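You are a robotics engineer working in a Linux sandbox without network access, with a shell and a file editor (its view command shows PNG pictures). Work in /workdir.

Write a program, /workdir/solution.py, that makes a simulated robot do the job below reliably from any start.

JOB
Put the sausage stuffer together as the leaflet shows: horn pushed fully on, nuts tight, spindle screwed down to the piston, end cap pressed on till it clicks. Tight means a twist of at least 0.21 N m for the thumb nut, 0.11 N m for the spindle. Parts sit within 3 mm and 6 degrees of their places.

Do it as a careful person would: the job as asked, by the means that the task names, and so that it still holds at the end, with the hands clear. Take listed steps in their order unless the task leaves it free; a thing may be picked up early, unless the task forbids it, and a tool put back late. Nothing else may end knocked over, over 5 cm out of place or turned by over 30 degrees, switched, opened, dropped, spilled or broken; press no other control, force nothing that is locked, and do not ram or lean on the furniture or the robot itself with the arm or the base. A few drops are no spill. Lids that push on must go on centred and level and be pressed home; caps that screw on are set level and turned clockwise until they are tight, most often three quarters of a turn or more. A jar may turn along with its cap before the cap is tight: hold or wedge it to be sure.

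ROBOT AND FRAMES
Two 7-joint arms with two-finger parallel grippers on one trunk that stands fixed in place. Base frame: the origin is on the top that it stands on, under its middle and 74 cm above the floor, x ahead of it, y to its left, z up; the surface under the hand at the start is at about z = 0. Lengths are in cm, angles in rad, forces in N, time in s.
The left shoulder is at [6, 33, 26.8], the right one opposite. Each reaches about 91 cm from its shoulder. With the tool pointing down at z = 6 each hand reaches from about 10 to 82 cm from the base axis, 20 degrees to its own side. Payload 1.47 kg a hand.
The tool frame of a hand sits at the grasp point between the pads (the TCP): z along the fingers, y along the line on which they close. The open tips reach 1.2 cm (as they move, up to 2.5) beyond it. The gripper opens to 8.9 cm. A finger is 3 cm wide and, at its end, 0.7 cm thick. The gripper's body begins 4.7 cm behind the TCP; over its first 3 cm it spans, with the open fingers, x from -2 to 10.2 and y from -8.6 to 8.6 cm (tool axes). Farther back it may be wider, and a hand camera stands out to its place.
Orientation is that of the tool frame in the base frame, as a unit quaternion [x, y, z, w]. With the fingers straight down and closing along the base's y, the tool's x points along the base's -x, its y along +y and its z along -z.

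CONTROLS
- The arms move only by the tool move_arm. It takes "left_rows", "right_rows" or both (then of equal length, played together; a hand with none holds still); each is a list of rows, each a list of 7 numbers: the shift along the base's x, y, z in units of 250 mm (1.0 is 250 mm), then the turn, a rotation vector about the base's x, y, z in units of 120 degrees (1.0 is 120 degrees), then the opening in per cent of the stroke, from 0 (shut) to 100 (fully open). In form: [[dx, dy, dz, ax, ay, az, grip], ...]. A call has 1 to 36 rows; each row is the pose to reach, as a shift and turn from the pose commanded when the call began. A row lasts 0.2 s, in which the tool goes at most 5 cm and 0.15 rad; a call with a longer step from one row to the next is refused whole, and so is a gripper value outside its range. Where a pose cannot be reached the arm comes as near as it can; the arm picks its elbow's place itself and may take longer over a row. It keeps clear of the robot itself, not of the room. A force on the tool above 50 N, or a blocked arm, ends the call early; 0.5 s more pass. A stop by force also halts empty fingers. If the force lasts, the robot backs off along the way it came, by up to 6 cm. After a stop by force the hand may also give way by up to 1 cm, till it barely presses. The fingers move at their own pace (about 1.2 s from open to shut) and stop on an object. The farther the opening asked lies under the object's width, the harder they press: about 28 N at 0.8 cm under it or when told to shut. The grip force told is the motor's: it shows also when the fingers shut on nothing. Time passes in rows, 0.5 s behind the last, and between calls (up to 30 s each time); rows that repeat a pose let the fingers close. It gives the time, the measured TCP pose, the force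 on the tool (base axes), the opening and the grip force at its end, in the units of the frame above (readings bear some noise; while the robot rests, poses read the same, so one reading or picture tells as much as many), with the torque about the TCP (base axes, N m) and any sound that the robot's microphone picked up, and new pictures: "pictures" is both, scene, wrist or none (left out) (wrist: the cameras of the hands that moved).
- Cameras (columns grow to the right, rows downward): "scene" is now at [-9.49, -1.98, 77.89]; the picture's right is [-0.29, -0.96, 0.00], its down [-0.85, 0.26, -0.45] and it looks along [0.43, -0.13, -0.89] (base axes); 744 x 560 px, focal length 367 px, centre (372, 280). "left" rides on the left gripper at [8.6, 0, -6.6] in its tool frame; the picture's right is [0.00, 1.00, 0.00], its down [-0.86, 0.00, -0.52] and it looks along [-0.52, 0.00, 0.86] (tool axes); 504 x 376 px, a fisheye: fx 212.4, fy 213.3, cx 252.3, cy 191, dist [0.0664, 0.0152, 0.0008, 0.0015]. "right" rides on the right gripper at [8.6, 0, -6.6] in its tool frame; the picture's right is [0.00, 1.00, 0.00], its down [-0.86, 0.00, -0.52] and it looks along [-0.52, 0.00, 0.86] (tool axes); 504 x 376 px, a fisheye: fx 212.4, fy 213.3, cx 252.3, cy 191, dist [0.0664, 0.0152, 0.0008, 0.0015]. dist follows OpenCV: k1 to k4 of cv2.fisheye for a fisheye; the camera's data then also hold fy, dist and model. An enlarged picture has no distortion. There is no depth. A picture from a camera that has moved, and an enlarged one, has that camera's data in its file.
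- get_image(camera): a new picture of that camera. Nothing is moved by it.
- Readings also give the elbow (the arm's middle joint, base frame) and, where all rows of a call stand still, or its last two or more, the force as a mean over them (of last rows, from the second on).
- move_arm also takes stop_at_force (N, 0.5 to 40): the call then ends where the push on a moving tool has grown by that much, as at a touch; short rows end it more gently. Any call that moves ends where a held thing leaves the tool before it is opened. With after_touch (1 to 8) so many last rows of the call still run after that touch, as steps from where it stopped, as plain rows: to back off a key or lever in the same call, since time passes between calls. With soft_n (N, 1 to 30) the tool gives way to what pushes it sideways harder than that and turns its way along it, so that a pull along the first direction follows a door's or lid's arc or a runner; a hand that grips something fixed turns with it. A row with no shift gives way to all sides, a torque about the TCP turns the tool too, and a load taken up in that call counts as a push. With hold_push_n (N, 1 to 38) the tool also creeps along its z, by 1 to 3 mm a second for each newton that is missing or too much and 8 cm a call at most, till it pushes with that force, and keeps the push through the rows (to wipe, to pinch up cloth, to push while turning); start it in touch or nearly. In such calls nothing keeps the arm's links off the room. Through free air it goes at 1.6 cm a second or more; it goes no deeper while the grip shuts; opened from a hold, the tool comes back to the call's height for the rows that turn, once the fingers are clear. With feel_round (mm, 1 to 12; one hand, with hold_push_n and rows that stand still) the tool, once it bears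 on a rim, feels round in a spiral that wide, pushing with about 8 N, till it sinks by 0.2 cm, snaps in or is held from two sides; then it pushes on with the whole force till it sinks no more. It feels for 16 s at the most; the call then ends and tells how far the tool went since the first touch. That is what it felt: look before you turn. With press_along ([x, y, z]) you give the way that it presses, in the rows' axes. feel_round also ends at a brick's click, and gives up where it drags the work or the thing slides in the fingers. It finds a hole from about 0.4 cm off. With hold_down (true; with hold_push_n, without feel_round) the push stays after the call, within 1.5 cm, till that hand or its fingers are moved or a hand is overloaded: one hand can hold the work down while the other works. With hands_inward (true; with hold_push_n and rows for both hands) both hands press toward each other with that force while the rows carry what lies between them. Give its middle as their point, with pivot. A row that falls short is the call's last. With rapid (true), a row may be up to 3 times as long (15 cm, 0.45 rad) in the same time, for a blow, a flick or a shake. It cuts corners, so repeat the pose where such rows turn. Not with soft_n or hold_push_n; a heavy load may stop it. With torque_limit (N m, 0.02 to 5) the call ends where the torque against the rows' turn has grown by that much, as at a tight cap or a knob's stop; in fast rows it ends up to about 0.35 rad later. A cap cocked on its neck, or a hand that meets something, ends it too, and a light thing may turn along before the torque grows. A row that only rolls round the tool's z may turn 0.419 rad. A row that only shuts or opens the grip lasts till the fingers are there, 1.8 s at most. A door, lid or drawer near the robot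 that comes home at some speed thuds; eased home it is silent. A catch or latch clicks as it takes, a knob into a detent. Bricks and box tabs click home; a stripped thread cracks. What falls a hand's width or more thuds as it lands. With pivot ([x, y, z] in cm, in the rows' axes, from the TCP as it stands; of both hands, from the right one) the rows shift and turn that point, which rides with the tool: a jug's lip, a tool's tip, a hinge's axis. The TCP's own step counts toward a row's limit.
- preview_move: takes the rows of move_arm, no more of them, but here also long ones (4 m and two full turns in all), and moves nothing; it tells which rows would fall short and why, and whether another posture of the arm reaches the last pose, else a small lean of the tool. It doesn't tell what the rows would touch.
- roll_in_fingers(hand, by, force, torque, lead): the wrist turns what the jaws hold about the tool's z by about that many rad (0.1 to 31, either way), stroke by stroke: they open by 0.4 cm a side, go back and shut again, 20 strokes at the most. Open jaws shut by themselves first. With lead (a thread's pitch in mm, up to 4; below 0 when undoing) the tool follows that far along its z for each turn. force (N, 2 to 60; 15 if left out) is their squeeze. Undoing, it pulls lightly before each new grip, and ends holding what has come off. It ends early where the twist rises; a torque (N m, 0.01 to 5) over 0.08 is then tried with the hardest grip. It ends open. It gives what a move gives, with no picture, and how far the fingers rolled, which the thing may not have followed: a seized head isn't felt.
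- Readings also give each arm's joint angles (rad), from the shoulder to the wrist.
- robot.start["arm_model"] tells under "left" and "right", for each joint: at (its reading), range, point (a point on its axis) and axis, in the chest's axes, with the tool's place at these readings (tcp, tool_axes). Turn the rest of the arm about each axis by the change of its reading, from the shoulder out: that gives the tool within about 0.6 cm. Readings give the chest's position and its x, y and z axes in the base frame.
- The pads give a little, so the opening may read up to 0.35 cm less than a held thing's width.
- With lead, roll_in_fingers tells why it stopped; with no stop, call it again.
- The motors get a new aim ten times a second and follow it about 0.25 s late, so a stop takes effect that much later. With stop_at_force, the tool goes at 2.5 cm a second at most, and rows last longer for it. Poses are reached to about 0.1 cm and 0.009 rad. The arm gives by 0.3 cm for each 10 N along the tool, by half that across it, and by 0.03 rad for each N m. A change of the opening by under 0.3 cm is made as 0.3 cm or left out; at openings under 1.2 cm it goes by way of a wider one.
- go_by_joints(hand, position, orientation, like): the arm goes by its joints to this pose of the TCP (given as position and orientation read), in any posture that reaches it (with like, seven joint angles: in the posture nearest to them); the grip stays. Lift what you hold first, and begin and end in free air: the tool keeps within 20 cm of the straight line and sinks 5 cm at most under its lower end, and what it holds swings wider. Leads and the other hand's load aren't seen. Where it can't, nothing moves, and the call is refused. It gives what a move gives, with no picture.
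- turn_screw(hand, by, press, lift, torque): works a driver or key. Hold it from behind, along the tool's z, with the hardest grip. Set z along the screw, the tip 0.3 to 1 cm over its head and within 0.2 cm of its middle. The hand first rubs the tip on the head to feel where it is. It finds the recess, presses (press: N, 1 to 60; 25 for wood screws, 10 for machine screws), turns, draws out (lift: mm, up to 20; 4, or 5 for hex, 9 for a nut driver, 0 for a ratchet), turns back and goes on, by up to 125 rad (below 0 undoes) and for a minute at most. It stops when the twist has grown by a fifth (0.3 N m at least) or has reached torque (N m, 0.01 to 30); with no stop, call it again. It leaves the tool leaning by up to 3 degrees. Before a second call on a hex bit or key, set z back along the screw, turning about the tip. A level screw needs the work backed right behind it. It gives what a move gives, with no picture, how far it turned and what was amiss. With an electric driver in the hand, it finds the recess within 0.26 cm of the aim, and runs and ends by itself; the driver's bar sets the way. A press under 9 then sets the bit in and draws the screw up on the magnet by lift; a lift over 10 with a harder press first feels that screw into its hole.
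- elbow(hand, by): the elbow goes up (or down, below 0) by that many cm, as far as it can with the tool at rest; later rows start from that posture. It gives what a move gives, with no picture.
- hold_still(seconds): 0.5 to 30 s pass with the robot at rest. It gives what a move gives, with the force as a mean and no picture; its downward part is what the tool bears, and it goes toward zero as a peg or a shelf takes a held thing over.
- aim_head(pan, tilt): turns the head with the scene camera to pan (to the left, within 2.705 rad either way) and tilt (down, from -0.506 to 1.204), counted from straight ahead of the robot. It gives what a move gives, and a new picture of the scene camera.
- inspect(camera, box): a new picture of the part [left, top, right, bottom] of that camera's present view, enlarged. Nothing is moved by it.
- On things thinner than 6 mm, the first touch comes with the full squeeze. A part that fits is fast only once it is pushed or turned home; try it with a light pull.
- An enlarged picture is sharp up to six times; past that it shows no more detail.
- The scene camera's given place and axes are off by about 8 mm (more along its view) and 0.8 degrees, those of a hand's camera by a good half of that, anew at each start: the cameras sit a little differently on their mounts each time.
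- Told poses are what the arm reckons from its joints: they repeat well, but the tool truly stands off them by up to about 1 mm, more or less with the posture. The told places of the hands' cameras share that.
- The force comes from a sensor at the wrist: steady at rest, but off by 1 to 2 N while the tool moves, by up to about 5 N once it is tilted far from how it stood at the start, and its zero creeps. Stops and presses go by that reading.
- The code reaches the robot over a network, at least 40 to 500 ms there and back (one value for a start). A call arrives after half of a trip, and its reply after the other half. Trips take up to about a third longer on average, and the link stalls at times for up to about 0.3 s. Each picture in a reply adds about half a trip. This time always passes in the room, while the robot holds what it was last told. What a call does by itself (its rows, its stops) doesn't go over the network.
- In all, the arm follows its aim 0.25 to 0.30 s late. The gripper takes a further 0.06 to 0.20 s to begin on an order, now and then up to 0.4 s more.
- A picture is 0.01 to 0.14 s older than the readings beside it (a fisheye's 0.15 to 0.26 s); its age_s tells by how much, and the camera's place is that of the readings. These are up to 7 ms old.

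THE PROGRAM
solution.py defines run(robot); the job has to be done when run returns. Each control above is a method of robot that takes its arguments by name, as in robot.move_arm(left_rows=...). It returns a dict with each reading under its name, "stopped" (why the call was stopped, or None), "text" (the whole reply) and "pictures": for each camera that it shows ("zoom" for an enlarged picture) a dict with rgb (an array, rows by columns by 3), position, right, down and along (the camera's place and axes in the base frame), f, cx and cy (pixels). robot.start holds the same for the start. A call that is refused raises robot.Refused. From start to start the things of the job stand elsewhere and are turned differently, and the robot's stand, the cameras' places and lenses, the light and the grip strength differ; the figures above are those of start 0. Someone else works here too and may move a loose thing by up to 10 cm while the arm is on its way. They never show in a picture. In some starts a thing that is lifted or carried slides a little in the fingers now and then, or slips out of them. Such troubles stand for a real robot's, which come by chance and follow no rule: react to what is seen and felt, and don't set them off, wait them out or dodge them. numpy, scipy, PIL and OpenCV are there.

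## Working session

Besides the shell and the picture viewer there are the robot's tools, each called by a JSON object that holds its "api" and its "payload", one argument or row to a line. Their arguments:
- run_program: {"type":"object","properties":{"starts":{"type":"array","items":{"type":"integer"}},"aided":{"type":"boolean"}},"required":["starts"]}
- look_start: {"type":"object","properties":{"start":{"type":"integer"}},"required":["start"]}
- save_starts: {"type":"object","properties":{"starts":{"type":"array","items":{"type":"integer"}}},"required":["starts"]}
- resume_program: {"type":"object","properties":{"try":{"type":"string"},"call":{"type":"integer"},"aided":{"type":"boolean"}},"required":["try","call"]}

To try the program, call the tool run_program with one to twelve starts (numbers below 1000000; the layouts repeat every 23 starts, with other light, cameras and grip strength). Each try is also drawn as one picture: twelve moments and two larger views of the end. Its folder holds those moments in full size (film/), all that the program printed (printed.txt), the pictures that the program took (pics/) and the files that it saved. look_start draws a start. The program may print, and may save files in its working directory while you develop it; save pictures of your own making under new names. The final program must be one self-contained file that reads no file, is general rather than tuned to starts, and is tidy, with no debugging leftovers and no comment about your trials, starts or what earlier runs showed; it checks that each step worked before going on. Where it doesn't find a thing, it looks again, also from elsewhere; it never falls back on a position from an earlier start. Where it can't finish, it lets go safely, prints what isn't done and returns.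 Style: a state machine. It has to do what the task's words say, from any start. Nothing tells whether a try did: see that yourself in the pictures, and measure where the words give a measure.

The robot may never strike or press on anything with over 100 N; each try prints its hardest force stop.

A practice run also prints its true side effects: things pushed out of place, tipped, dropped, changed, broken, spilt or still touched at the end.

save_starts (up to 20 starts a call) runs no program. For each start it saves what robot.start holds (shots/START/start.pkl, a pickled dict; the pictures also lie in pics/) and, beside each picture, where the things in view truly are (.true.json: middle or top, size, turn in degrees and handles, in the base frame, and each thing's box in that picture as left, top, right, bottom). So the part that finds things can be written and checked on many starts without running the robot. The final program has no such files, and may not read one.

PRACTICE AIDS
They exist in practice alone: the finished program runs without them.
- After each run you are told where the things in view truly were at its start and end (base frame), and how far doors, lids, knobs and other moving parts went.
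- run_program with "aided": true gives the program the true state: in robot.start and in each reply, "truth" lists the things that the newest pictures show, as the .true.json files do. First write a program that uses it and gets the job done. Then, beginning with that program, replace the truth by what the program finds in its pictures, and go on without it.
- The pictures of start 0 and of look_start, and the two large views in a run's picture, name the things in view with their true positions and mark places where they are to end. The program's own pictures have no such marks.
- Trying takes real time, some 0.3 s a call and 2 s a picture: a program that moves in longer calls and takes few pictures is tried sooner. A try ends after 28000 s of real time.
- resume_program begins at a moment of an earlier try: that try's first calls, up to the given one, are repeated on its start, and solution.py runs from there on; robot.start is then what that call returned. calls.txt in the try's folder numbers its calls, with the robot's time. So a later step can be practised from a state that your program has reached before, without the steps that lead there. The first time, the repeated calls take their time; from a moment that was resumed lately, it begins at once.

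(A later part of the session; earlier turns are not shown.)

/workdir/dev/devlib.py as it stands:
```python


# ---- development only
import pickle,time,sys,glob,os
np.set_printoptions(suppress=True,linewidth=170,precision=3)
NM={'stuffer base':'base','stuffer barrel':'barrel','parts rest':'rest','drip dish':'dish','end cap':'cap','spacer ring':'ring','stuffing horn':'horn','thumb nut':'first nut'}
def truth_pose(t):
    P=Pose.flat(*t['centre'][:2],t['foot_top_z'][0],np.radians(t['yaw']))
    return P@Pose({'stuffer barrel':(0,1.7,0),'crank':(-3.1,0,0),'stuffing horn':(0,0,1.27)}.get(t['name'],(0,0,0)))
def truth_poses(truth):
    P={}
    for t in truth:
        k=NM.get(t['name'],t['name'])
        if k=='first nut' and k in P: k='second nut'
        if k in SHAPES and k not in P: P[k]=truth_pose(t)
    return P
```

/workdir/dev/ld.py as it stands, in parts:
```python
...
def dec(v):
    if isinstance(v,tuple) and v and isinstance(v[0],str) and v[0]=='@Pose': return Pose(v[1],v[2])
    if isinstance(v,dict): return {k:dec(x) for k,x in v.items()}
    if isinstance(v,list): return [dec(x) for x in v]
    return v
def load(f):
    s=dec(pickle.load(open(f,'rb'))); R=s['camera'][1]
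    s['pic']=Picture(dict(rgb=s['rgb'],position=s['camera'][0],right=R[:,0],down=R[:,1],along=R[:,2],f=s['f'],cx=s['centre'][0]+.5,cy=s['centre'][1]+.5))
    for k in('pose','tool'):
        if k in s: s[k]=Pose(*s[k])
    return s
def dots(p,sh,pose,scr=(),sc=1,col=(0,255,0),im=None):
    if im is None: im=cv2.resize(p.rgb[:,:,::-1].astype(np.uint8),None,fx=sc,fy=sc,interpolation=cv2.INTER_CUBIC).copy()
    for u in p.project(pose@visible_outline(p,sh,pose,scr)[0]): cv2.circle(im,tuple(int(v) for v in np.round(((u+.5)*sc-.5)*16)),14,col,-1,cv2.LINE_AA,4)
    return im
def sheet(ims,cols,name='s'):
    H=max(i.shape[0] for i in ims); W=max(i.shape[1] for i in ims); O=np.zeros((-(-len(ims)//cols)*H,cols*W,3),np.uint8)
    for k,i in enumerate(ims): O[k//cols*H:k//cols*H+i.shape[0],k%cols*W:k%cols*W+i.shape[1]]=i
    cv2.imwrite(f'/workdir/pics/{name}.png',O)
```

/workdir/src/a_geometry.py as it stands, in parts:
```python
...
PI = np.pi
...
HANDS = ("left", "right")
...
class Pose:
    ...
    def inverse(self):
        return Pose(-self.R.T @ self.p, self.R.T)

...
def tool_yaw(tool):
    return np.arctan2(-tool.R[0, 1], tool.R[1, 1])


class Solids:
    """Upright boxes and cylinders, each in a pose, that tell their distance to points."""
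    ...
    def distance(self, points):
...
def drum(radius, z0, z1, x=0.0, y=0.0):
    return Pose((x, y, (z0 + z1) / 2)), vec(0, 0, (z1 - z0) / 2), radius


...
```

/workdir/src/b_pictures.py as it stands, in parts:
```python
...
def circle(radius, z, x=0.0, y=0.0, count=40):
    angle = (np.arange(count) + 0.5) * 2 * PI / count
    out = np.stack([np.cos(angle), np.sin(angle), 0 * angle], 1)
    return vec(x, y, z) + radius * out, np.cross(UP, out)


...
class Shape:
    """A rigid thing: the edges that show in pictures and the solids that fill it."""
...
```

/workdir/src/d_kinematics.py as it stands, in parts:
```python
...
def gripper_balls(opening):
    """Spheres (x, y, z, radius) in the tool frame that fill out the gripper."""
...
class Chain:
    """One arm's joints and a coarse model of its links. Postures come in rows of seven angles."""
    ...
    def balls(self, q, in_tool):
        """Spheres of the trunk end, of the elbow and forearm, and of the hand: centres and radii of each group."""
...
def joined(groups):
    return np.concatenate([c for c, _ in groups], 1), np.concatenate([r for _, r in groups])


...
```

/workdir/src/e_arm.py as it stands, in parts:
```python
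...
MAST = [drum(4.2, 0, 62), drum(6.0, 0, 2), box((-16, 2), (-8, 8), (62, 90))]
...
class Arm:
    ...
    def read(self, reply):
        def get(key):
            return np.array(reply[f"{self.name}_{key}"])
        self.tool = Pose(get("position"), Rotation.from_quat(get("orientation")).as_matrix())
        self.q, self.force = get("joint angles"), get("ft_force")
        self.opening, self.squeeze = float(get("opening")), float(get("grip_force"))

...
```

```bash
cd /workdir && for s in 100 101 106 107 108; do echo "=== $s"; cut -c1-210 runs/030_start$s/log.txt | head -60; done
```

```text
=== 100
#0 t=0 real=0 dish survey 
#11 t=8 real=17 dish calibrate 
   #17 calibrate sup 0.73 d [-0.7  -0.87 -0.24] [-0.2  0.4  0.1] at [15.85 10.54 -0.24] -91.9
#27 t=36 real=36 dish calibrate left
   #34 calibrate sup 0.70 d [0.15 0.11 0.49] [ 0.1 -0.2  0.1] at [16.2  10.21  0.49] -91.9
#44 t=63 real=57 dish approach right
   #51 see_lying sup 0.91 d [-0.03  0.08  0.  ] [0. 0. 0.] at [ 17.53 -14.39   0.  ] 107.0
#51 t=75 real=66 dish take left
   #52 move_arm left stop_at_force=8 ->  [ 17.54 -14.35   6.85] F [0.0, 0.2, -0.3] M [-0.03, 0.01, 0.0] open 7.2 0.0
   #53 see_lying sup 0.90 d [0.04 0.04 0.  ] [0. 0. 0.] at [ 17.48 -14.36   0.  ] 107.0
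   #54 move_arm left stop_at_force=8 ->  [ 17.48 -14.39   3.34] F [-0.1, 0.1, -0.1] M [-0.02, -0.01, 0.0] open 7.2 0.2
   #56 move_arm left  ->  row 7 (left hand): the held thing left the tool [ 17.48 -14.39  16.31] F [-0.1, -0.3, 0.0] M [0.03, -0.01, 0.0] open 4.61 0.1
   TROUBLE the fingers don't hold it (they are 4.6 cm apart)
#56 t=89 real=74 dish recover left
#58 t=92 real=76 dish approach left
#58 t=92 real=76 dish survey left
#70 t=100 real=89 dish approach left
   #76 see_lying sup 0.90 d [ 0.04 -0.02  0.  ] [0. 0. 0.] at [ 20.   -17.65   0.  ] 111.0
#76 t=114 real=96 dish take left
   #77 move_arm left stop_at_force=8 ->  [ 20.03 -17.59   6.79] F [-0.1, 0.0, 0.2] M [0.0, -0.01, 0.0] open 7.2 0.1
   #78 see_lying sup 0.92 d [ 0.01 -0.    0.  ] [0. 0. 0.] at [ 20.   -17.65   0.  ] 111.0
   #79 move_arm left stop_at_force=8 ->  [ 19.97 -17.67   3.4 ] F [0.1, 0.1, 0.3] M [-0.02, 0.02, 0.01] open 7.2 0.0
#81 t=128 real=105 dish carry left
#84 t=133 real=110 dish align left
   #87 see_load sup 0.35 d [-0.01  0.02 -0.13] [ 0.1 -0.1  0. ] at [ 9.84 10.65 14.73] -104.0
   #88 see_load sup 0.54 d [ 0.14  0.07 -0.35] [ 0.2 -0.6 -0.3] at [ 9.81 10.8  14.96] -19.9
   #89 see_seat sup 0.56 d [-0.02  0.03  0.02] [ 0.   0.  -0.2] at [ 9.77 10.6   1.92] 58.0
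#92 t=142 real=121 dish insert left
   #93 move_arm left stop_at_force=5 soft_n=1.5 ->  row 5 (left hand): force [ 9.79 10.49  4.79] F [0.0, 0.1, -0.3] M [-0.01, 0.0, 0.01] open 5.09 15.5
   #94 move_arm left hold_push_n=8 press_along=[-0. -0. -1.] feel_round=3 ->  row 6 (left hand): it sank and bears again, or is held from two sides [ 9.88 10.6   4.19] F [0.6, 1.3, 0.7] M [-0.06, 0.03, 0.01] op
   #96 see_load sup 0.41 d [-0.13  0.06 -0.14] [ 0.  -1.6  0.1] at [ 9.99 10.58  2.49] 150.1
   #97 see_load sup 0.42 d [ 0.23 -0.01 -0.33] [  0.  -15.4  -0. ] at [ 9.75 10.86  2.69] -53.3
   TROUBLE it sticks 0.2 cm short
#97 t=158 real=146 dish recover left
   #98 move_arm left soft_n=1.5 ->  [ 9.83 10.53  5.37] F [0.2, 0.5, -0.8] M [-0.06, 0.04, 0.01] open 5.06 16.5
#99 t=164 real=150 dish carry left
#101 t=167 real=154 dish align left
   #104 see_load sup 0.32 d [ 0.02 -0.06  0.  ] [0.1 0.2 0.1] at [ 9.6  10.61 14.11] -93.5
   #105 see_load sup 0.45 d [-0.34  0.    0.21] [ 0.1 -4.1  0.1] at [ 9.65 10.25 13.89] -87.9
   TROUBLE it doesn't show in the fingers
#105 t=169 real=159 dish recover left
#106 t=173 real=161 dish carry left
#108 t=175 real=164 dish align left
   #111 see_load sup 0.35 d [-0.01 -0.04 -0.  ] [ 0.1 -0.4  0.1] at [ 9.61 10.67 14.14] -97.3
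   #112 see_load sup 0.45 d [ 0.34  0.01 -0.28] [0.1 2.2 0.2] at [ 9.67 11.   14.44] -94.1
   TROUBLE it doesn't show in the fingers
#112 t=178 real=169 dish recover left
#113 t=181 real=171 dish carry left
#115 t=184 real=173 dish align left
   #118 see_load sup 0.26 d [-0.01 -0.08 -0.  ] [ 0.1 -0.1  0.1] at [ 9.55 10.63 14.06] -90.2
   #119 see_load sup 0.45 d [-0.3  -0.    0.14] [ 0.  -3.9  0. ] at [ 9.62 10.34 13.9 ] -92.1
   #120 see_seat sup 0.73 d [ 0.02 -0.04  0.02] [0. 0. 0.] at [ 9.81 10.58  1.93] 28.0
#123 t=194 real=185 dish insert left
   #124 move_arm left stop_at_force=5 soft_n=1.5 ->  row 7 (left hand): force [ 9.67 10.55  4.36] F [0.2, -0.2, 0.7] M [0.02, 0.02, 0.01] open 5.06 17.0
   #125 move_arm left hold_push_n=8 press_along=[-0. -0. -1.] feel_round=3 ->  row 6 (left hand): the force on the tool passed its limit at 50 N (the readings are from after the stop) [10.12 10.41  4.27] F [-0.
   #127 see_load sup 0.35 d [ 0.04  0.04 -0.13] [0.1 2.7 0.2] at [10.17 10.63  2.59] -95.7
   #128 see_load sup 0.34 d [-0.83  0.02  0.66] [-0.  -2.1 -0.1] at [10.18  9.85  1.71] -107.5
   TROUBLE it doesn't show in the fingers
#128 t=215 real=219 dish recover left
   #129 move_arm left soft_n=1.5 ->  [10.11 10.43  5.49] F [-0.2, -0.1, -0.1] M [0.01, -0.01, 0.0] open 4.99 16.5
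=== 101
#0 t=0 real=0 dish survey 
#12 t=8 real=14 dish calibrate 
   #17 calibrate sup 0.84 d [-1.49 -1.38  0.33] [-0.6  0.8 -0.2] at [33.92 -9.61  0.33] -90.2
#27 t=32 real=31 dish calibrate left
   #34 calibrate sup 0.80 d [0.04 0.08 0.11] [-0.4  0.2  0.4] at [ 34.74 -10.51   0.11] -89.9
#44 t=56 real=50 dish approach right
   #48 see_lying sup 0.88 d [-0.07 -0.07  0.  ] [0. 0. 0.] at [ 46.09 -41.65   0.  ] 60.0
#48 t=62 real=54 dish take right
   #49 move_arm right stop_at_force=8 ->  [ 46.14 -41.69   6.78] F [0.2, -0.3, 0.0] M [0.04, 0.04, 0.0] open 7.2 0.0
   #50 see_lying sup 0.92 d [-0.08  0.01  0.  ] [0. 0. 0.] at [ 46.04 -41.72   0.  ] 60.0
   #51 move_arm right stop_at_force=8 ->  [ 46.06 -41.75   3.37] F [0.4, -0.3, 0.4] M [0.04, 0.07, 0.0] open 7.2 0.1
#53 t=76 real=62 dish carry right
#57 t=82 real=69 dish align right
   #60 see_load sup 0.83 d [ 0.01 -0.05  0.  ] [0.  0.1 0. ] at [ 28.43 -10.63  14.58] 174.0
   #61 see_seat sup 0.70 d [ 0.04 -0.01  0.  ] [0. 0. 0.] at [ 28.44 -10.5    1.9 ] 120.2
#64 t=90 real=77 dish insert right
   #65 move_arm right stop_at_force=5 soft_n=1.5 ->  row 7 (right hand): force [ 28.44 -10.63   4.86] F [0.1, 0.0, 0.0] M [-0.01, 0.01, 0.0] open 5.12 16.0
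   #66 move_arm right hold_push_n=8 press_along=[-0. -0. -1.] feel_round=3 ->  row 6 (right hand): the force on the tool passed its limit at 53 N (the readings are from after the stop) [ 28.51 -10.64   4.15] F 
   #68 see_load sup 0.52 d [-0.02 -0.01 -0.13] [ 0.   0.8 -0. ] at [ 28.55 -10.6    2.48] 136.9
   #69 see_load sup 0.87 d [ 0.02  0.   -0.28] [-0.2 -1.4  0.2] at [ 28.54 -10.64   2.64] 77.2
#69 t=98 real=89 dish release right
   #72 see_on_seat sup 0.93 d [-0.   -0.06 -0.  ] [0. 0. 0.] at [ 28.49 -10.47   1.  ] 120.2
#72 t=102 real=93 barrel approach right
   #76 see_lying sup 0.81 d [0.06 0.03 0.  ] [0.  0.  0.2] at [12.81 -9.14  0.  ] -114.8
#76 t=107 real=98 barrel take right
   #77 move_arm right stop_at_force=8 ->  [12.75 -9.16 13.59] F [0.1, -0.4, 0.3] M [0.06, 0.02, 0.0] open 7.96 0.1
   #78 see_lying sup 0.85 d [0.01 0.04 0.  ] [ 0.   0.  -0.2] at [12.84 -9.17  0.  ] -115.0
   #79 move_arm right stop_at_force=8 ->  [12.87 -9.2  10.05] F [0.0, -0.2, 0.4] M [0.02, 0.0, 0.0] open 7.96 0.1
#81 t=121 real=108 barrel carry right
#83 t=127 real=115 barrel align right
   #86 see_load sup 0.87 d [-0.01 -0.08  0.04] [-0.1 -0.  -0.5] at [ 39.2  -10.43  15.54] -114.0
   #87 see_seat sup 0.77 d [ 0.11  0.05 -0.01] [ 0.  0. -0.] at [ 39.29 -10.57   6.19] -89.8
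#90 t=134 real=125 barrel insert right
   #91 move_arm right stop_at_force=8 soft_n=1.5 ->  row 26 (right hand): force [ 39.28 -10.63  11.06] F [-0.4, -0.2, -1.9] M [-0.02, 0.02, 0.01] open 5.96 28.1
   #93 see_load sup 0.87 d [-0.  0. -0.] [ 0.1 -0.   0.1] at [ 39.29 -10.62   9.38] -173.3
#93 t=141 real=135 barrel release right
   #96 see_on_seat sup 0.86 d [-0.04  0.06 -0.04] [ 0.   0.  -0.2] at [ 39.34 -10.53   0.95] -90.0
#96 t=144 real=139 horn approach right
   #103 see_lying sup 0.94 d [0.09 0.04 0.  ] [0.  0.  0.3] at [30.31  8.65  2.67] -89.7
#103 t=158 real=150 horn take right
   #104 move_arm right stop_at_force=8 ->  [31.35 10.56  7.79] F [0.0, -0.2, 0.2] M [0.02, 0.03, 0.01] open 4.52 0.0
   #105 see_lying sup 0.91 d [0.04 0.06 0.  ] [0.  0.  0.1] at [30.37  8.61  2.67] -89.6
   #106 move_arm right stop_at_force=8 ->  [30.79  9.29  4.58] F [-0.2, -0.2, 0.3] M [0.03, 0.0, 0.02] open 4.52 0.1
#108 t=172 real=161 horn carry right
#110 t=176 real=166 horn brace right
   #114 move_arm left stop_at_force=8 ->  [ 42.74 -11.49  13.81] F [-0.7, 0.7, 1.0] M [-0.09, -0.16, 0.06] open 0.0 20.8
=== 106
#0 t=0 real=0 dish survey 
#12 t=9 real=15 dish calibrate 
   #17 calibrate sup 0.84 d [-0.58 -0.2   0.09] [-0.2  0.4  0. ] at [33.29 -5.32  0.09] -89.0
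#27 t=35 real=34 dish calibrate left
   #34 calibrate sup 0.79 d [-0.37 -0.3   0.14] [-0.4  0.5  0.2] at [32.56 -5.03  0.14] -88.7
#44 t=61 real=53 dish approach right
   #49 see_lying sup 0.88 d [0.05 0.05 0.  ] [0. 0. 0.] at [ 30.05 -46.26   0.  ] -144.0
#49 t=69 real=58 dish take right
   #50 move_arm right stop_at_force=8 ->  [ 30.05 -46.37   6.86] F [-0.1, -0.1, 0.2] M [0.01, -0.01, 0.0] open 7.2 0.1
   #51 see_lying sup 0.10 d [0.47 0.08 0.  ] [0. 0. 0.] at [ 29.72 -46.6    0.  ] -144.0
   TROUBLE it isn't where it was
#51 t=75 real=62 dish recover right
#53 t=79 real=64 dish approach right
#53 t=79 real=64 dish survey right
#64 t=85 real=75 dish approach right
   #69 see_lying sup 0.88 d [0.08 0.09 0.  ] [0. 0. 0.] at [ 27.69 -41.12   0.  ] -145.0
#69 t=96 real=79 dish take right
   #70 move_arm right stop_at_force=8 ->  [ 27.74 -41.05   6.84] F [0.2, -0.2, 0.3] M [0.03, 0.04, 0.0] open 7.2 0.2
   #71 see_lying sup 0.90 d [-0.03  0.02  0.  ] [0. 0. 0.] at [ 27.73 -41.12   0.  ] -145.0
   #72 move_arm right stop_at_force=8 ->  [ 27.66 -41.14   3.33] F [0.0, -0.2, 0.5] M [0.03, 0.0, 0.0] open 7.2 0.0
#74 t=109 real=88 dish carry right
#75 t=111 real=90 dish align right
   #78 see_load sup 0.76 d [ 0.01 -0.04 -0.02] [-0.1  0.1  0. ] at [26.55 -5.73 14.62] 90.9
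   #79 see_seat sup 0.57 d [0.07 0.03 0.01] [0.  0.  0.1] at [26.55 -5.7   1.91] -88.5
#82 t=120 real=99 dish insert right
   #83 move_arm right stop_at_force=5 soft_n=1.5 ->  row 7 (right hand): force [26.5  -5.63  4.65] F [0.1, -0.3, 0.3] M [0.03, 0.01, -0.01] open 5.16 16.4
   #84 move_arm right hold_push_n=8 press_along=[-0. -0. -1.] feel_round=3 ->  row 6 (right hand): the force on the tool passed its limit at 64 N (the readings are from after the stop) [26.37 -5.67  4.29] F [-0
   #86 see_load sup 0.32 d [-0.1   0.06 -0.13] [ 0.  -0.6 -0. ] at [26.29 -5.51  2.33] 59.1
   #87 see_load sup 0.56 d [ 0.13  0.05 -0.79] [ 0.2 -7.7  0.1] at [26.31 -5.75  2.99] 85.7
   TROUBLE it sticks 0.5 cm short
#87 t=129 real=112 dish recover right
   #88 move_arm right soft_n=1.5 ->  [26.32 -5.66  4.95] F [0.2, -0.1, -0.3] M [0.01, 0.04, -0.01] open 5.16 15.6
#89 t=134 real=116 dish carry right
#90 t=135 real=117 dish align right
   #93 see_load sup 0.57 d [ 0.01 -0.02 -0.  ] [0.2 0.1 0.9] at [26.52 -5.75 13.71] 98.0
   #94 see_load sup 0.54 d [ 0.08 -0.   -0.05] [0.2 0.7 0.7] at [26.5  -5.81 13.76] 96.6
   #95 see_seat sup 0.73 d [-0.07 -0.01  0.  ] [ 0.   0.  -0.2] at [26.54 -5.63  1.92] -88.6
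#96 t=142 real=126 dish insert right
   #97 move_arm right stop_at_force=5 soft_n=1.5 ->  row 5 (right hand): force [26.52 -5.4   4.19] F [0.2, -0.2, 0.4] M [0.01, 0.01, -0.01] open 5.16 15.7
   #98 move_arm right hold_push_n=8 press_along=[-0. -0. -1.] feel_round=3 ->  row 3 (right hand): the force on the tool passed its limit at 50 N (the readings are from after the stop) [26.56 -5.41  4.19] F [0.
   #100 see_load sup 0.44 d [-0.04  0.    0.07] [ 0.2 -1.4  0.7] at [26.56 -5.57  2.3 ] 88.5
   #101 see_load sup 0.53 d [ 0.06  0.02 -0.08] [ 0.1 -1.7  0.7] at [26.55 -5.65  2.46] 88.0
   TROUBLE it sticks 0.6 cm short
#101 t=147 real=134 dish recover right
   #102 move_arm right soft_n=1.5 ->  [26.56 -5.37  4.94] F [0.3, 0.0, -0.2] M [-0.02, 0.05, -0.01] open 5.12 14.9
#103 t=152 real=137 dish carry right
#106 t=158 real=145 dish align right
   #109 see_load sup 0.50 d [-0.03  0.05 -0.07] [ 0.1 -1.3  0.6] at [26.64 -5.62 13.85] -123.9
   #110 see_load sup 0.54 d [-0.01  0.05 -0.1 ] [ 0.1 -1.2  0.5] at [26.64 -5.61 13.88] -124.1
   #111 see_seat sup 0.61 d [-0.01  0.04 -0.01] [0.  0.  0.1] at [26.49 -5.62  1.91] 61.5
#112 t=165 real=155 dish insert right
   #113 move_arm right stop_at_force=5 soft_n=1.5 ->  row 5 (right hand): force [26.34 -5.83  4.25] F [0.1, 0.1, 0.8] M [-0.05, 0.05, 0.0] open 5.12 15.9
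   #114 move_arm right hold_push_n=8 press_along=[-0. -0. -1.] feel_round=3 ->  row 6 (right hand): the force on the tool passed its limit at 73 N (the readings are from after the stop) [26.47 -5.7   4.22] F [-
   #116 see_load sup 0.52 d [ 0.06 -0.04  0.  ] [-0.   1.2 -0. ] at [26.64 -5.33  2.47] -120.9
   #117 see_load sup 0.53 d [ 0.24 -0.01 -0.08] [-0.   2.9 -0. ] at [26.73 -5.19  2.58] -120.2
   TROUBLE it sticks 0.7 cm short
#117 t=170 real=164 dish recover right
   #118 move_arm right soft_n=1.5 ->  [26.42 -5.67  4.93] F [0.3, -0.3, 0.2] M [0.03, 0.04, 0.01] open 5.16 15.2
#119 t=176 real=168 dish carry right
#120 t=177 real=169 dish align right
=== 107
#0 t=0 real=0 dish survey 
#11 t=6 real=11 dish calibrate 
   #16 calibrate sup 0.68 d [-0.73 -0.28  0.08] [-0.5  0.2 -0.4] at [ 31.99 -16.32   0.08] -59.4
#26 t=25 real=27 dish calibrate left
   #33 calibrate sup 0.71 d [ 0.42  0.2  -0.1 ] [ 0.3 -0.5  0. ] at [ 32.37 -16.55  -0.1 ] -59.3
#43 t=46 real=43 dish approach right
   TROUBLE go_by_joints was refused: it found no way there; nothing moved
#54 t=68 real=60 dish recover left
#56 t=70 real=61 dish approach left
   #62 see_lying sup 0.96 d [-0.02 -0.    0.  ] [0. 0. 0.] at [  6.57 -22.21   0.  ] 30.0
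#62 t=76 real=67 dish take left
   #63 move_arm left stop_at_force=8 ->  [  8.36 -21.17   6.84] F [-0.2, 0.1, 0.1] M [-0.02, -0.02, 0.01] open 7.19 0.1
   #64 see_lying sup 0.95 d [ 0.03 -0.03  0.  ] [0. 0. 0.] at [  6.61 -22.22   0.  ] 30.0
   #65 move_arm left stop_at_force=8 ->  [  7.95 -21.4    5.95] F [-0.2, 0.1, 0.1] M [0.0, -0.02, 0.01] open 7.19 0.0
   TROUBLE the hand doesn't get down to it: None
#65 t=83 real=72 dish recover left
#67 t=86 real=73 dish approach left
   TROUBLE go_by_joints was refused: it found no way there; nothing moved
#73 t=93 real=79 dish recover left
#75 t=95 real=81 dish approach left
   #81 see_lying sup 0.96 d [-0.03 -0.01  0.  ] [0. 0. 0.] at [  6.59 -22.24   0.  ] 30.0
#81 t=101 real=86 dish take left
   #82 move_arm left stop_at_force=8 ->  [  8.41 -21.17   6.88] F [-0.3, 0.3, 0.0] M [-0.04, -0.04, 0.03] open 7.19 0.0
   #83 see_lying sup 0.96 d [0.02 0.01 0.  ] [0. 0. 0.] at [  6.6  -22.22   0.  ] 30.0
   #84 move_arm left stop_at_force=8 ->  [  7.99 -21.34   6.08] F [-0.1, 0.2, 0.0] M [-0.03, -0.01, 0.02] open 7.19 0.0
   TROUBLE the hand doesn't get down to it: None
#84 t=108 real=91 dish recover left
#86 t=110 real=92 dish approach left
   TROUBLE go_by_joints was refused: it found no way there; nothing moved
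#91 t=116 real=97 dish recover left
#93 t=118 real=98 dish approach left
   #98 see_lying sup 0.96 d [-0.    0.01  0.  ] [0. 0. 0.] at [  6.6  -22.22   0.  ] 30.0
#98 t=123 real=102 dish take left
   #99 move_arm left stop_at_force=8 ->  [  8.35 -21.22   6.78] F [-0.3, 0.2, -0.1] M [-0.03, -0.03, 0.02] open 7.19 0.1
   #100 see_lying sup 0.96 d [-0.01  0.    0.  ] [0. 0. 0.] at [  6.59 -22.22   0.  ] 30.0
   #101 move_arm left stop_at_force=8 ->  [  7.9  -21.41   5.99] F [-0.3, -0.1, -0.2] M [0.0, -0.02, 0.0] open 7.19 0.1
   TROUBLE the hand doesn't get down to it: None
#101 t=129 real=107 dish give_up left
#101 t=129 real=107 dish unload left
#103 t=132 real=108 dish finish left
=== 108
#0 t=0 real=0 dish survey 
#12 t=8 real=14 dish calibrate 
   #18 calibrate sup 0.79 d [-1.14 -0.18  0.05] [-0.1  0.6 -0.2] at [22.4  -2.08  0.05] -84.2
#28 t=28 real=30 dish calibrate left
   #36 calibrate sup 0.80 d [-0.23 -0.18  0.28] [ 0.  -0.1 -0.5] at [21.86 -2.55  0.28] -84.7
#46 t=50 real=49 dish approach right
   #53 see_lying sup 0.89 d [-0.07 -0.04  0.  ] [0. 0. 0.] at [  9.63 -18.62   0.  ] -177.0
#53 t=59 real=56 dish take left
   #54 move_arm left stop_at_force=8 ->  [  9.58 -18.63   6.84] F [0.1, 0.0, 0.1] M [0.01, 0.03, 0.0] open 7.19 0.2
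   #55 see_lying sup 0.92 d [-0.01 -0.02  0.  ] [0. 0. 0.] at [  9.63 -18.6    0.  ] -177.0
   #56 move_arm left stop_at_force=8 ->  [  9.67 -18.63   3.34] F [0.0, -0.1, 0.2] M [0.0, 0.0, -0.01] open 7.19 0.0
#58 t=70 real=65 dish carry left
#62 t=76 real=70 dish align left
   #65 see_load sup 0.28 d [-0.1   0.01 -0.13] [-0.1 -0.  -0. ] at [15.72 -3.4  14.7 ] -100.3
   #66 see_load sup 0.47 d [-0.28 -0.01  0.1 ] [-0.2  0.3 -0. ] at [15.62 -3.54 14.47] -113.6
   #67 see_seat sup 0.61 d [0.01 0.02 0.01] [0.  0.  0.7] at [15.77 -3.35  1.91] -144.1
#70 t=83 real=80 dish insert left
   #71 move_arm left stop_at_force=5 soft_n=1.5 ->  row 7 (left hand): force [15.87 -3.18  4.59] F [0.1, -0.1, -0.2] M [0.01, 0.02, -0.02] open 5.08 17.5
   #73 see_load sup 0.29 d [ 0.01  0.   -0.12] [-0.1  1.5  0. ] at [15.85 -3.19  2.91] -84.3
   #74 see_load sup 0.41 d [ 0.95  0.05 -0.99] [-0.1  3.7 -0.1] at [16.28 -2.34  3.77] -100.7
   TROUBLE it doesn't show in the fingers
#74 t=86 real=85 dish recover left
   #75 move_arm left soft_n=1.5 ->  [15.85 -3.21  5.85] F [-0.2, 0.0, -0.4] M [0.0, -0.02, -0.01] open 5.08 17.9
#76 t=90 real=88 dish carry left
#77 t=90 real=89 dish align left
   #80 see_load sup 0.23 d [-0.05  0.04  0.06] [-0.  -0.1 -0.1] at [15.99 -3.2  14.59] 28.1
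   #81 see_load sup 0.34 d [-0.21  0.03 -0.18] [-0.   1.1 -0. ] at [15.92 -3.35 14.83] -67.2
   TROUBLE it doesn't show in the fingers
#81 t=93 real=93 dish recover left
#82 t=95 real=95 dish carry left
#83 t=96 real=96 dish align left
   #86 see_load sup 0.24 d [-0.03  0.04  0.06] [-0.  -0.1 -0.1] at [15.91 -3.11 14.5 ] 58.2
   #87 see_load sup 0.32 d [ 0.13  0.02 -0.65] [-0.   0.2 -0. ] at [15.95 -2.95 15.21] -23.2
   TROUBLE it doesn't show in the fingers
#87 t=98 real=101 dish recover left
#88 t=100 real=102 dish carry left
#89 t=101 real=104 dish align left
   #92 see_load sup 0.23 d [-0.02  0.04  0.06] [-0.  -0.1 -0.1] at [15.91 -3.2  14.62] 63.9
   #93 see_load sup 0.33 d [-0.22  0.04 -0.14] [ 0.   0.6 -0.1] at [15.83 -3.38 14.82] -58.7
   TROUBLE it doesn't show in the fingers
#93 t=103 real=108 dish recover left
#94 t=105 real=110 dish carry left
#95 t=106 real=111 dish align left
   #98 see_load sup 0.21 d [-0.01  0.04  0.06] [-0.  -0.  -0.1] at [15.96 -3.05 14.62] 37.2
   #99 see_load sup 0.32 d [ 0.15  0.01 -0.64] [-0.1  0.5 -0. ] at [16.   -2.89 15.32] -68.4
   TROUBLE it doesn't show in the fingers
#99 t=108 real=116 dish recover left
#100 t=110 real=118 dish carry left
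#101 t=111 real=119 dish align left
   #104 see_load sup 0.24 d [-0.03  0.03  0.06] [-0.  -0.2 -0. ] at [15.92 -3.05 14.48] 75.4
   #105 see_load sup 0.31 d [-0.14  0.02 -0.22] [-0.1  1.5 -0. ] at [15.87 -3.15 14.76] -87.5
   TROUBLE it doesn't show in the fingers
#105 t=113 real=123 dish give_up left
#105 t=113 real=123 dish unload left
   #110 see_load sup 0.24 d [-0.   -0.01  0.06] [-0.1 -0.5  0. ] at [39.88  4.28 14.56] -170.5
   #111 see_load sup 0.33 d [-0.28  0.02 -0.1 ] [-0.   0.9 -0. ] at [40.06  4.06 14.72] -20.8
   #112 move_arm left stop_at_force=3 ->  [39.88  4.26  3.5 ] F [0.0, 0.1, -0.2] M [0.0, 0.0, -0.01] open 4.99 17.3
#114 t=128 real=142 dish finish left
```

```bash
cd /workdir && ls runs/030_start108/v* runs/030_start106/v* | head -50 && python dev/sheet.py s 3 0.8 runs/030_start108/v0055* runs/030_start108/v0065* runs/030_start108/v0080* runs/030_start106/v0078* runs/030_start106/v0087* runs/030_start106/v0116*; ls pics | head -30; cat dev/sheet.py
```

```text
runs/030_start106/v0017_dish_calibrate.jpg
runs/030_start106/v0034_dish_calibrate.jpg
runs/030_start106/v0049_dish_see_lying.jpg
runs/030_start106/v0051_dish_see_lying.jpg
runs/030_start106/v0069_dish_see_lying.jpg
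runs/030_start106/v0071_dish_see_lying.jpg
runs/030_start106/v0078_dish_see_load.jpg
runs/030_start106/v0079_dish_see_seat.jpg
runs/030_start106/v0086_dish_see_load.jpg
runs/030_start106/v0087_dish_see_load.jpg
runs/030_start106/v0093_dish_see_load.jpg
runs/030_start106/v0094_dish_see_load.jpg
runs/030_start106/v0095_dish_see_seat.jpg
runs/030_start106/v0100_dish_see_load.jpg
runs/030_start106/v0101_dish_see_load.jpg
runs/030_start106/v0109_dish_see_load.jpg
runs/030_start106/v0110_dish_see_load.jpg
runs/030_start106/v0111_dish_see_seat.jpg
runs/030_start106/v0116_dish_see_load.jpg
runs/030_start106/v0117_dish_see_load.jpg
runs/030_start106/v0123_dish_see_load.jpg
runs/030_start106/v0124_dish_see_load.jpg
runs/030_start106/v0125_dish_see_seat.jpg
runs/030_start106/v0132_dish_see_load.jpg
runs/030_start106/v0133_dish_see_load.jpg
runs/030_start106/v0139_dish_see_load.jpg
runs/030_start106/v0140_dish_see_load.jpg
runs/030_start106/v0141_dish_see_seat.jpg
runs/030_start106/v0147_dish_see_load.jpg
runs/030_start106/v0148_dish_see_load.jpg
runs/030_start108/v0018_dish_calibrate.jpg
runs/030_start108/v0036_dish_calibrate.jpg
runs/030_start108/v0053_dish_see_lying.jpg
runs/030_start108/v0055_dish_see_lying.jpg
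runs/030_start108/v0065_dish_see_load.jpg
runs/030_start108/v0066_dish_see_load.jpg
runs/030_start108/v0067_dish_see_seat.jpg
runs/030_start108/v0073_dish_see_load.jpg
runs/030_start108/v0074_dish_see_load.jpg
runs/030_start108/v0080_dish_see_load.jpg
runs/030_start108/v0081_dish_see_load.jpg
runs/030_start108/v0086_dish_see_load.jpg
runs/030_start108/v0087_dish_see_load.jpg
runs/030_start108/v0092_dish_see_load.jpg
runs/030_start108/v0093_dish_see_load.jpg
runs/030_start108/v0098_dish_see_load.jpg
runs/030_start108/v0099_dish_see_load.jpg
runs/030_start108/v0104_dish_see_load.jpg
runs/030_start108/v0105_dish_see_load.jpg
runs/030_start108/v0110_dish_see_load.jpg
layouts.png
leaf.png
s.png
t.png
import sys,glob,cv2,numpy as np,os
# sheet.py out cols scale files...
out,cols,sc=sys.argv[1],int(sys.argv[2]),float(sys.argv[3])
ims=[]
for f in sys.argv[4:]:
    im=cv2.imread(f); im=cv2.resize(im,None,fx=sc,fy=sc,interpolation=cv2.INTER_AREA if sc<1 else cv2.INTER_CUBIC)
    cv2.putText(im,os.path.basename(f)[:-4],(3,14),0,0.5,(0,255,255),1); ims.append(im)
H=max(i.shape[0] for i in ims); W=max(i.shape[1] for i in ims)
rows=(len(ims)+cols-1)//cols
S=np.zeros((rows*H,cols*W,3),np.uint8)
for k,i in enumerate(ims): S[k//cols*H:k//cols*H+i.shape[0],k%cols*W:k%cols*W+i.shape[1]]=i
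cv2.imwrite(out,S)Traceback (most recent call last):
  File "/workdir/dev/sheet.py", line 12, in <module>
    cv2.imwrite(out,S)
    ~~~~~~~~~~~^^^^^^^
cv2.error: OpenCV(4.12.0) /io/opencv/modules/imgcodecs/src/loadsave.cpp:1051: error: (-2:Unspecified error) could not find a writer for the specified extension in function 'imwrite_'
```

```bash
cd /workdir && python dev/sheet.py pics/s.png 3 1 runs/030_start108/v0055* runs/030_start108/v0065* runs/030_start108/v0080* runs/030_start106/v0078* runs/030_start106/v0087* runs/030_start106/v0116*
```

```text
(no output)
```

View /workdir/pics/s.png

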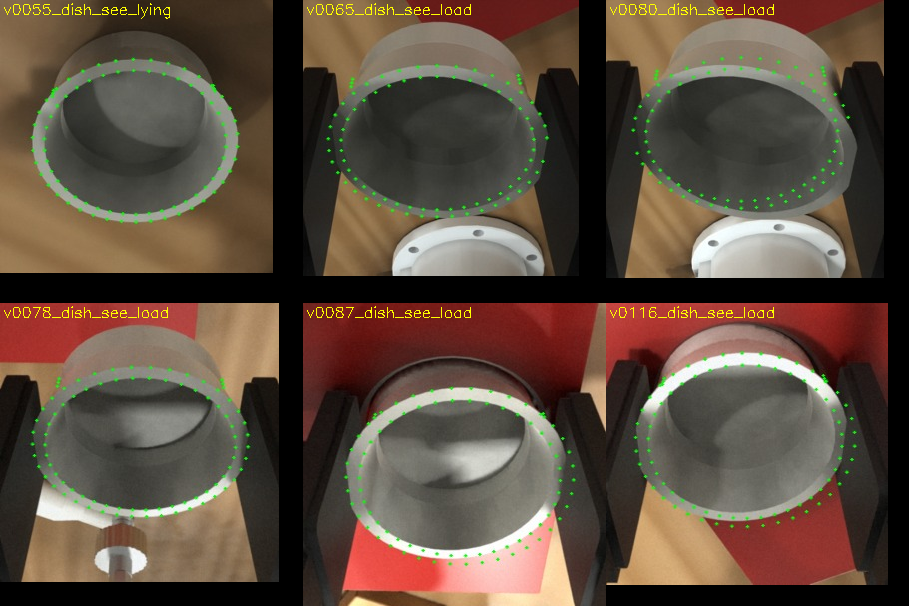

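```bash
cd /workdir && cat > dev/t10.py <<'EOF'
exec(open('/workdir/dev/ld.py').read())
def chains(d):
    st=pickle.load(open(d+'/start.pkl','rb'))
    return {h:Chain(st['arm_model'][h],np.array(st['chest position']),1 if h=='right' else -1) for h in HANDS}
for d,n in (('runs/030_start107',65),('runs/030_start107',84),('runs/030_start107',101),('runs/030_start107',54),('runs/030_start107',73)):
    ck=dec(pickle.load(open(f'{d}/ck{n:04d}.pkl','rb'))); ch=chains(d); A=ck['arms']
    B={h:joined(ch[h].balls(A[h]['q'][None],gripper_balls(A[h]['opening']))) for h in HANDS}
    D=np.linalg.norm(B['left'][0][0][:,None]-B['right'][0][0][None],axis=2)-B['left'][1][:,None]-B['right'][1]
    print(n,'qL',A['left']['q'],'qR',A['right']['q'])
    for k in np.argsort(D.ravel())[:3]:
        i,j=np.unravel_index(k,D.shape); print('   ',round(D[i,j],2),i,(A['left']['tool'].inverse()@B['left'][0][0][i]).round(1),B['left'][1][i],'|',j,B['right'][0][0][j].round(1),B['right'][1][j])
    print('   mast',(Solids(MAST).distance(B['left'][0][0])-B['left'][1]).min().round(2), 'tool', A['left']['tool'].p, np.degrees(tool_yaw(A['left']['tool'])).round(), (PI-A['left']['tool'].tilt).round(2))
EOF
python dev/t10.py; grep -n -B3 -A6 "doesn't get down\|refused" runs/030_start105/log.txt | cut -c1-200; sed -n 60,70p runs/030_start107/calls.txt | cut -c1-200
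```

```text
65 qL [ 1.295  0.428  0.129  2.073  0.782  0.602 -1.857] qR [ 2.649 -0.902  0.045  2.     0.047  2.004  2.093]
    2.03 45 [ 8.5 -1.  -6.4] 1.7 | 3 [  6.  -33.   15.8] 4.9
    2.28 31 [ 1.1 -4.   1.4] 0.38 | 0 [  6.  -33.    0.8] 6.3
    2.42 31 [ 1.1 -4.   1.4] 0.38 | 1 [  6.  -33.    5.8] 5.0
   mast 3.56 tool [  7.95 -21.4    5.95] 30.0 0.5
84 qL [ 1.302  0.424  0.12   2.072  0.785  0.609 -1.857] qR [ 2.681 -0.904  0.037  2.002  0.037  2.     1.915]
    2.02 45 [ 8.6 -1.1 -6.4] 1.7 | 3 [  6.  -33.   15.8] 4.9
    2.37 31 [ 1.1 -4.   1.4] 0.38 | 0 [  6.  -33.    0.8] 6.3
    2.41 31 [ 1.1 -4.   1.4] 0.38 | 1 [  6.  -33.    5.8] 5.0
   mast 3.53 tool [  7.99 -21.34   6.08] 30.0 0.5
101 qL [ 1.318  0.426  0.11   2.07   0.784  0.607 -1.852] qR [ 2.704 -0.904  0.028  2.004  0.031  2.     1.852]
    1.99 45 [ 8.7 -1.  -6.4] 1.7 | 3 [  6.  -33.   15.8] 4.9
    2.21 31 [ 1.3 -3.9  1.4] 0.38 | 0 [  6.  -33.    0.8] 6.3
    2.27 31 [ 1.3 -3.9  1.4] 0.38 | 1 [  6.  -33.    5.8] 5.0
   mast 3.25 tool [  7.9  -21.41   5.99] 30.0 0.5
54 qL [ 0.087  0.326  1.379  2.136 -0.679  0.853 -2.204] qR [ 2.641 -0.902  0.051  2.     0.047  2.004  2.192]
    6.78 40 [ 0.1 -7.6 -4.7] 1.0 | 5 [  6.7 -31.7  26.8] 4.9
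    6.95 41 [ 0.1 -7.  -6. ] 1.0 | 5 [  6.7 -31.7  26.8] 4.9
    7.42 40 [ 0.1 -7.6 -4.7] 1.0 | 4 [  6.  -33.   20.8] 4.9
   mast 7.78 tool [ 17.92 -16.86  17.96] -52.0 0.26
73 qL [ 0.686  0.419  0.892  1.969 -0.403  0.887 -2.079] qR [ 2.651 -0.906  0.047  2.002  0.044  2.     1.993]
    1.96 40 [ 0.1 -7.6 -4.7] 1.0 | 4 [  6.  -33.   20.8] 4.9
    2.15 41 [ 0. -7. -6.] 1.0 | 4 [  6.  -33.   20.8] 4.9
    2.15 40 [ 0.1 -7.6 -4.7] 1.0 | 3 [  6.  -33.   15.8] 4.9
   mast 4.96 tool [  9.52 -20.12  13.54] -41.0 0.05
28-#88 t=132 real=118 dish release right
29-   #91 see_on_seat sup 0.99 d [ 0.04  0.02 -0.01] [0. 0. 2.] at [ 24.01 -11.56   0.98] -0.2
30-#91 t=136 real=122 barrel approach right
31:   TROUBLE go_by_joints was refused: it found no way there; nothing moved
32-#102 t=156 real=140 barrel recover left
33-#104 t=159 real=141 barrel approach left
34-   #112 see_lying sup 0.64 d [0.   0.03 0.  ] [0.  0.  0.3] at [  7.39 -21.84   0.  ] 154.3
35-#112 t=171 real=152 barrel take right
36-   #113 move_arm right stop_at_force=8 ->  [  7.73 -19.89  13.66] F [-0.2, 0.8, 0.2] M [-0.1, -0.03, 0.02] open 8.02 0.1
37-   #114 see_lying sup 0.74 d [-0.02 -0.01  0.  ] [ 0.   0.  -0.1] at [  7.41 -21.83   0.  ] 154.2
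60 76.4 s hold_still
61 76.5 s inspect
62 81.7 s move_arm
63 81.8 s inspect
64 83.0 s move_arm
65 84.0 s move_arm
66 85.7 s move_arm
67 86.9 s move_arm
68 87.9 s go_by_joints
69 89.8 s go_by_joints
70 91.4 s go_by_joints
```

```bash
cd /workdir && cat > dev/t11.py <<'EOF'
exec(open('/workdir/dev/ld.py').read())
ims=[]
S=Shape([circle(2.6,2.2),circle(2.3,2.2),circle(2.3,0),circle(2.3,1.1),circle(2.0,1.1),circle(2.0,0.2)],[drum(2.3,0,2.2),drum(2.6,2.0,2.2)])
for f in ('runs/030_start108/p0055.pkl','runs/030_start107/p0064.pkl','runs/030_start101/p0050.pkl','runs/030_start101/p0060.pkl'):
    s=load(f); ims.append(cv2.resize(s['rgb'][:,:,::-1],None,fx=1.8,fy=1.8,interpolation=cv2.INTER_CUBIC)); ims.append(dots(s['pic'],S,s['pose'],sc=1.8))
sheet(ims,4)
EOF
python dev/t11.py
```

```text
(no output)
```

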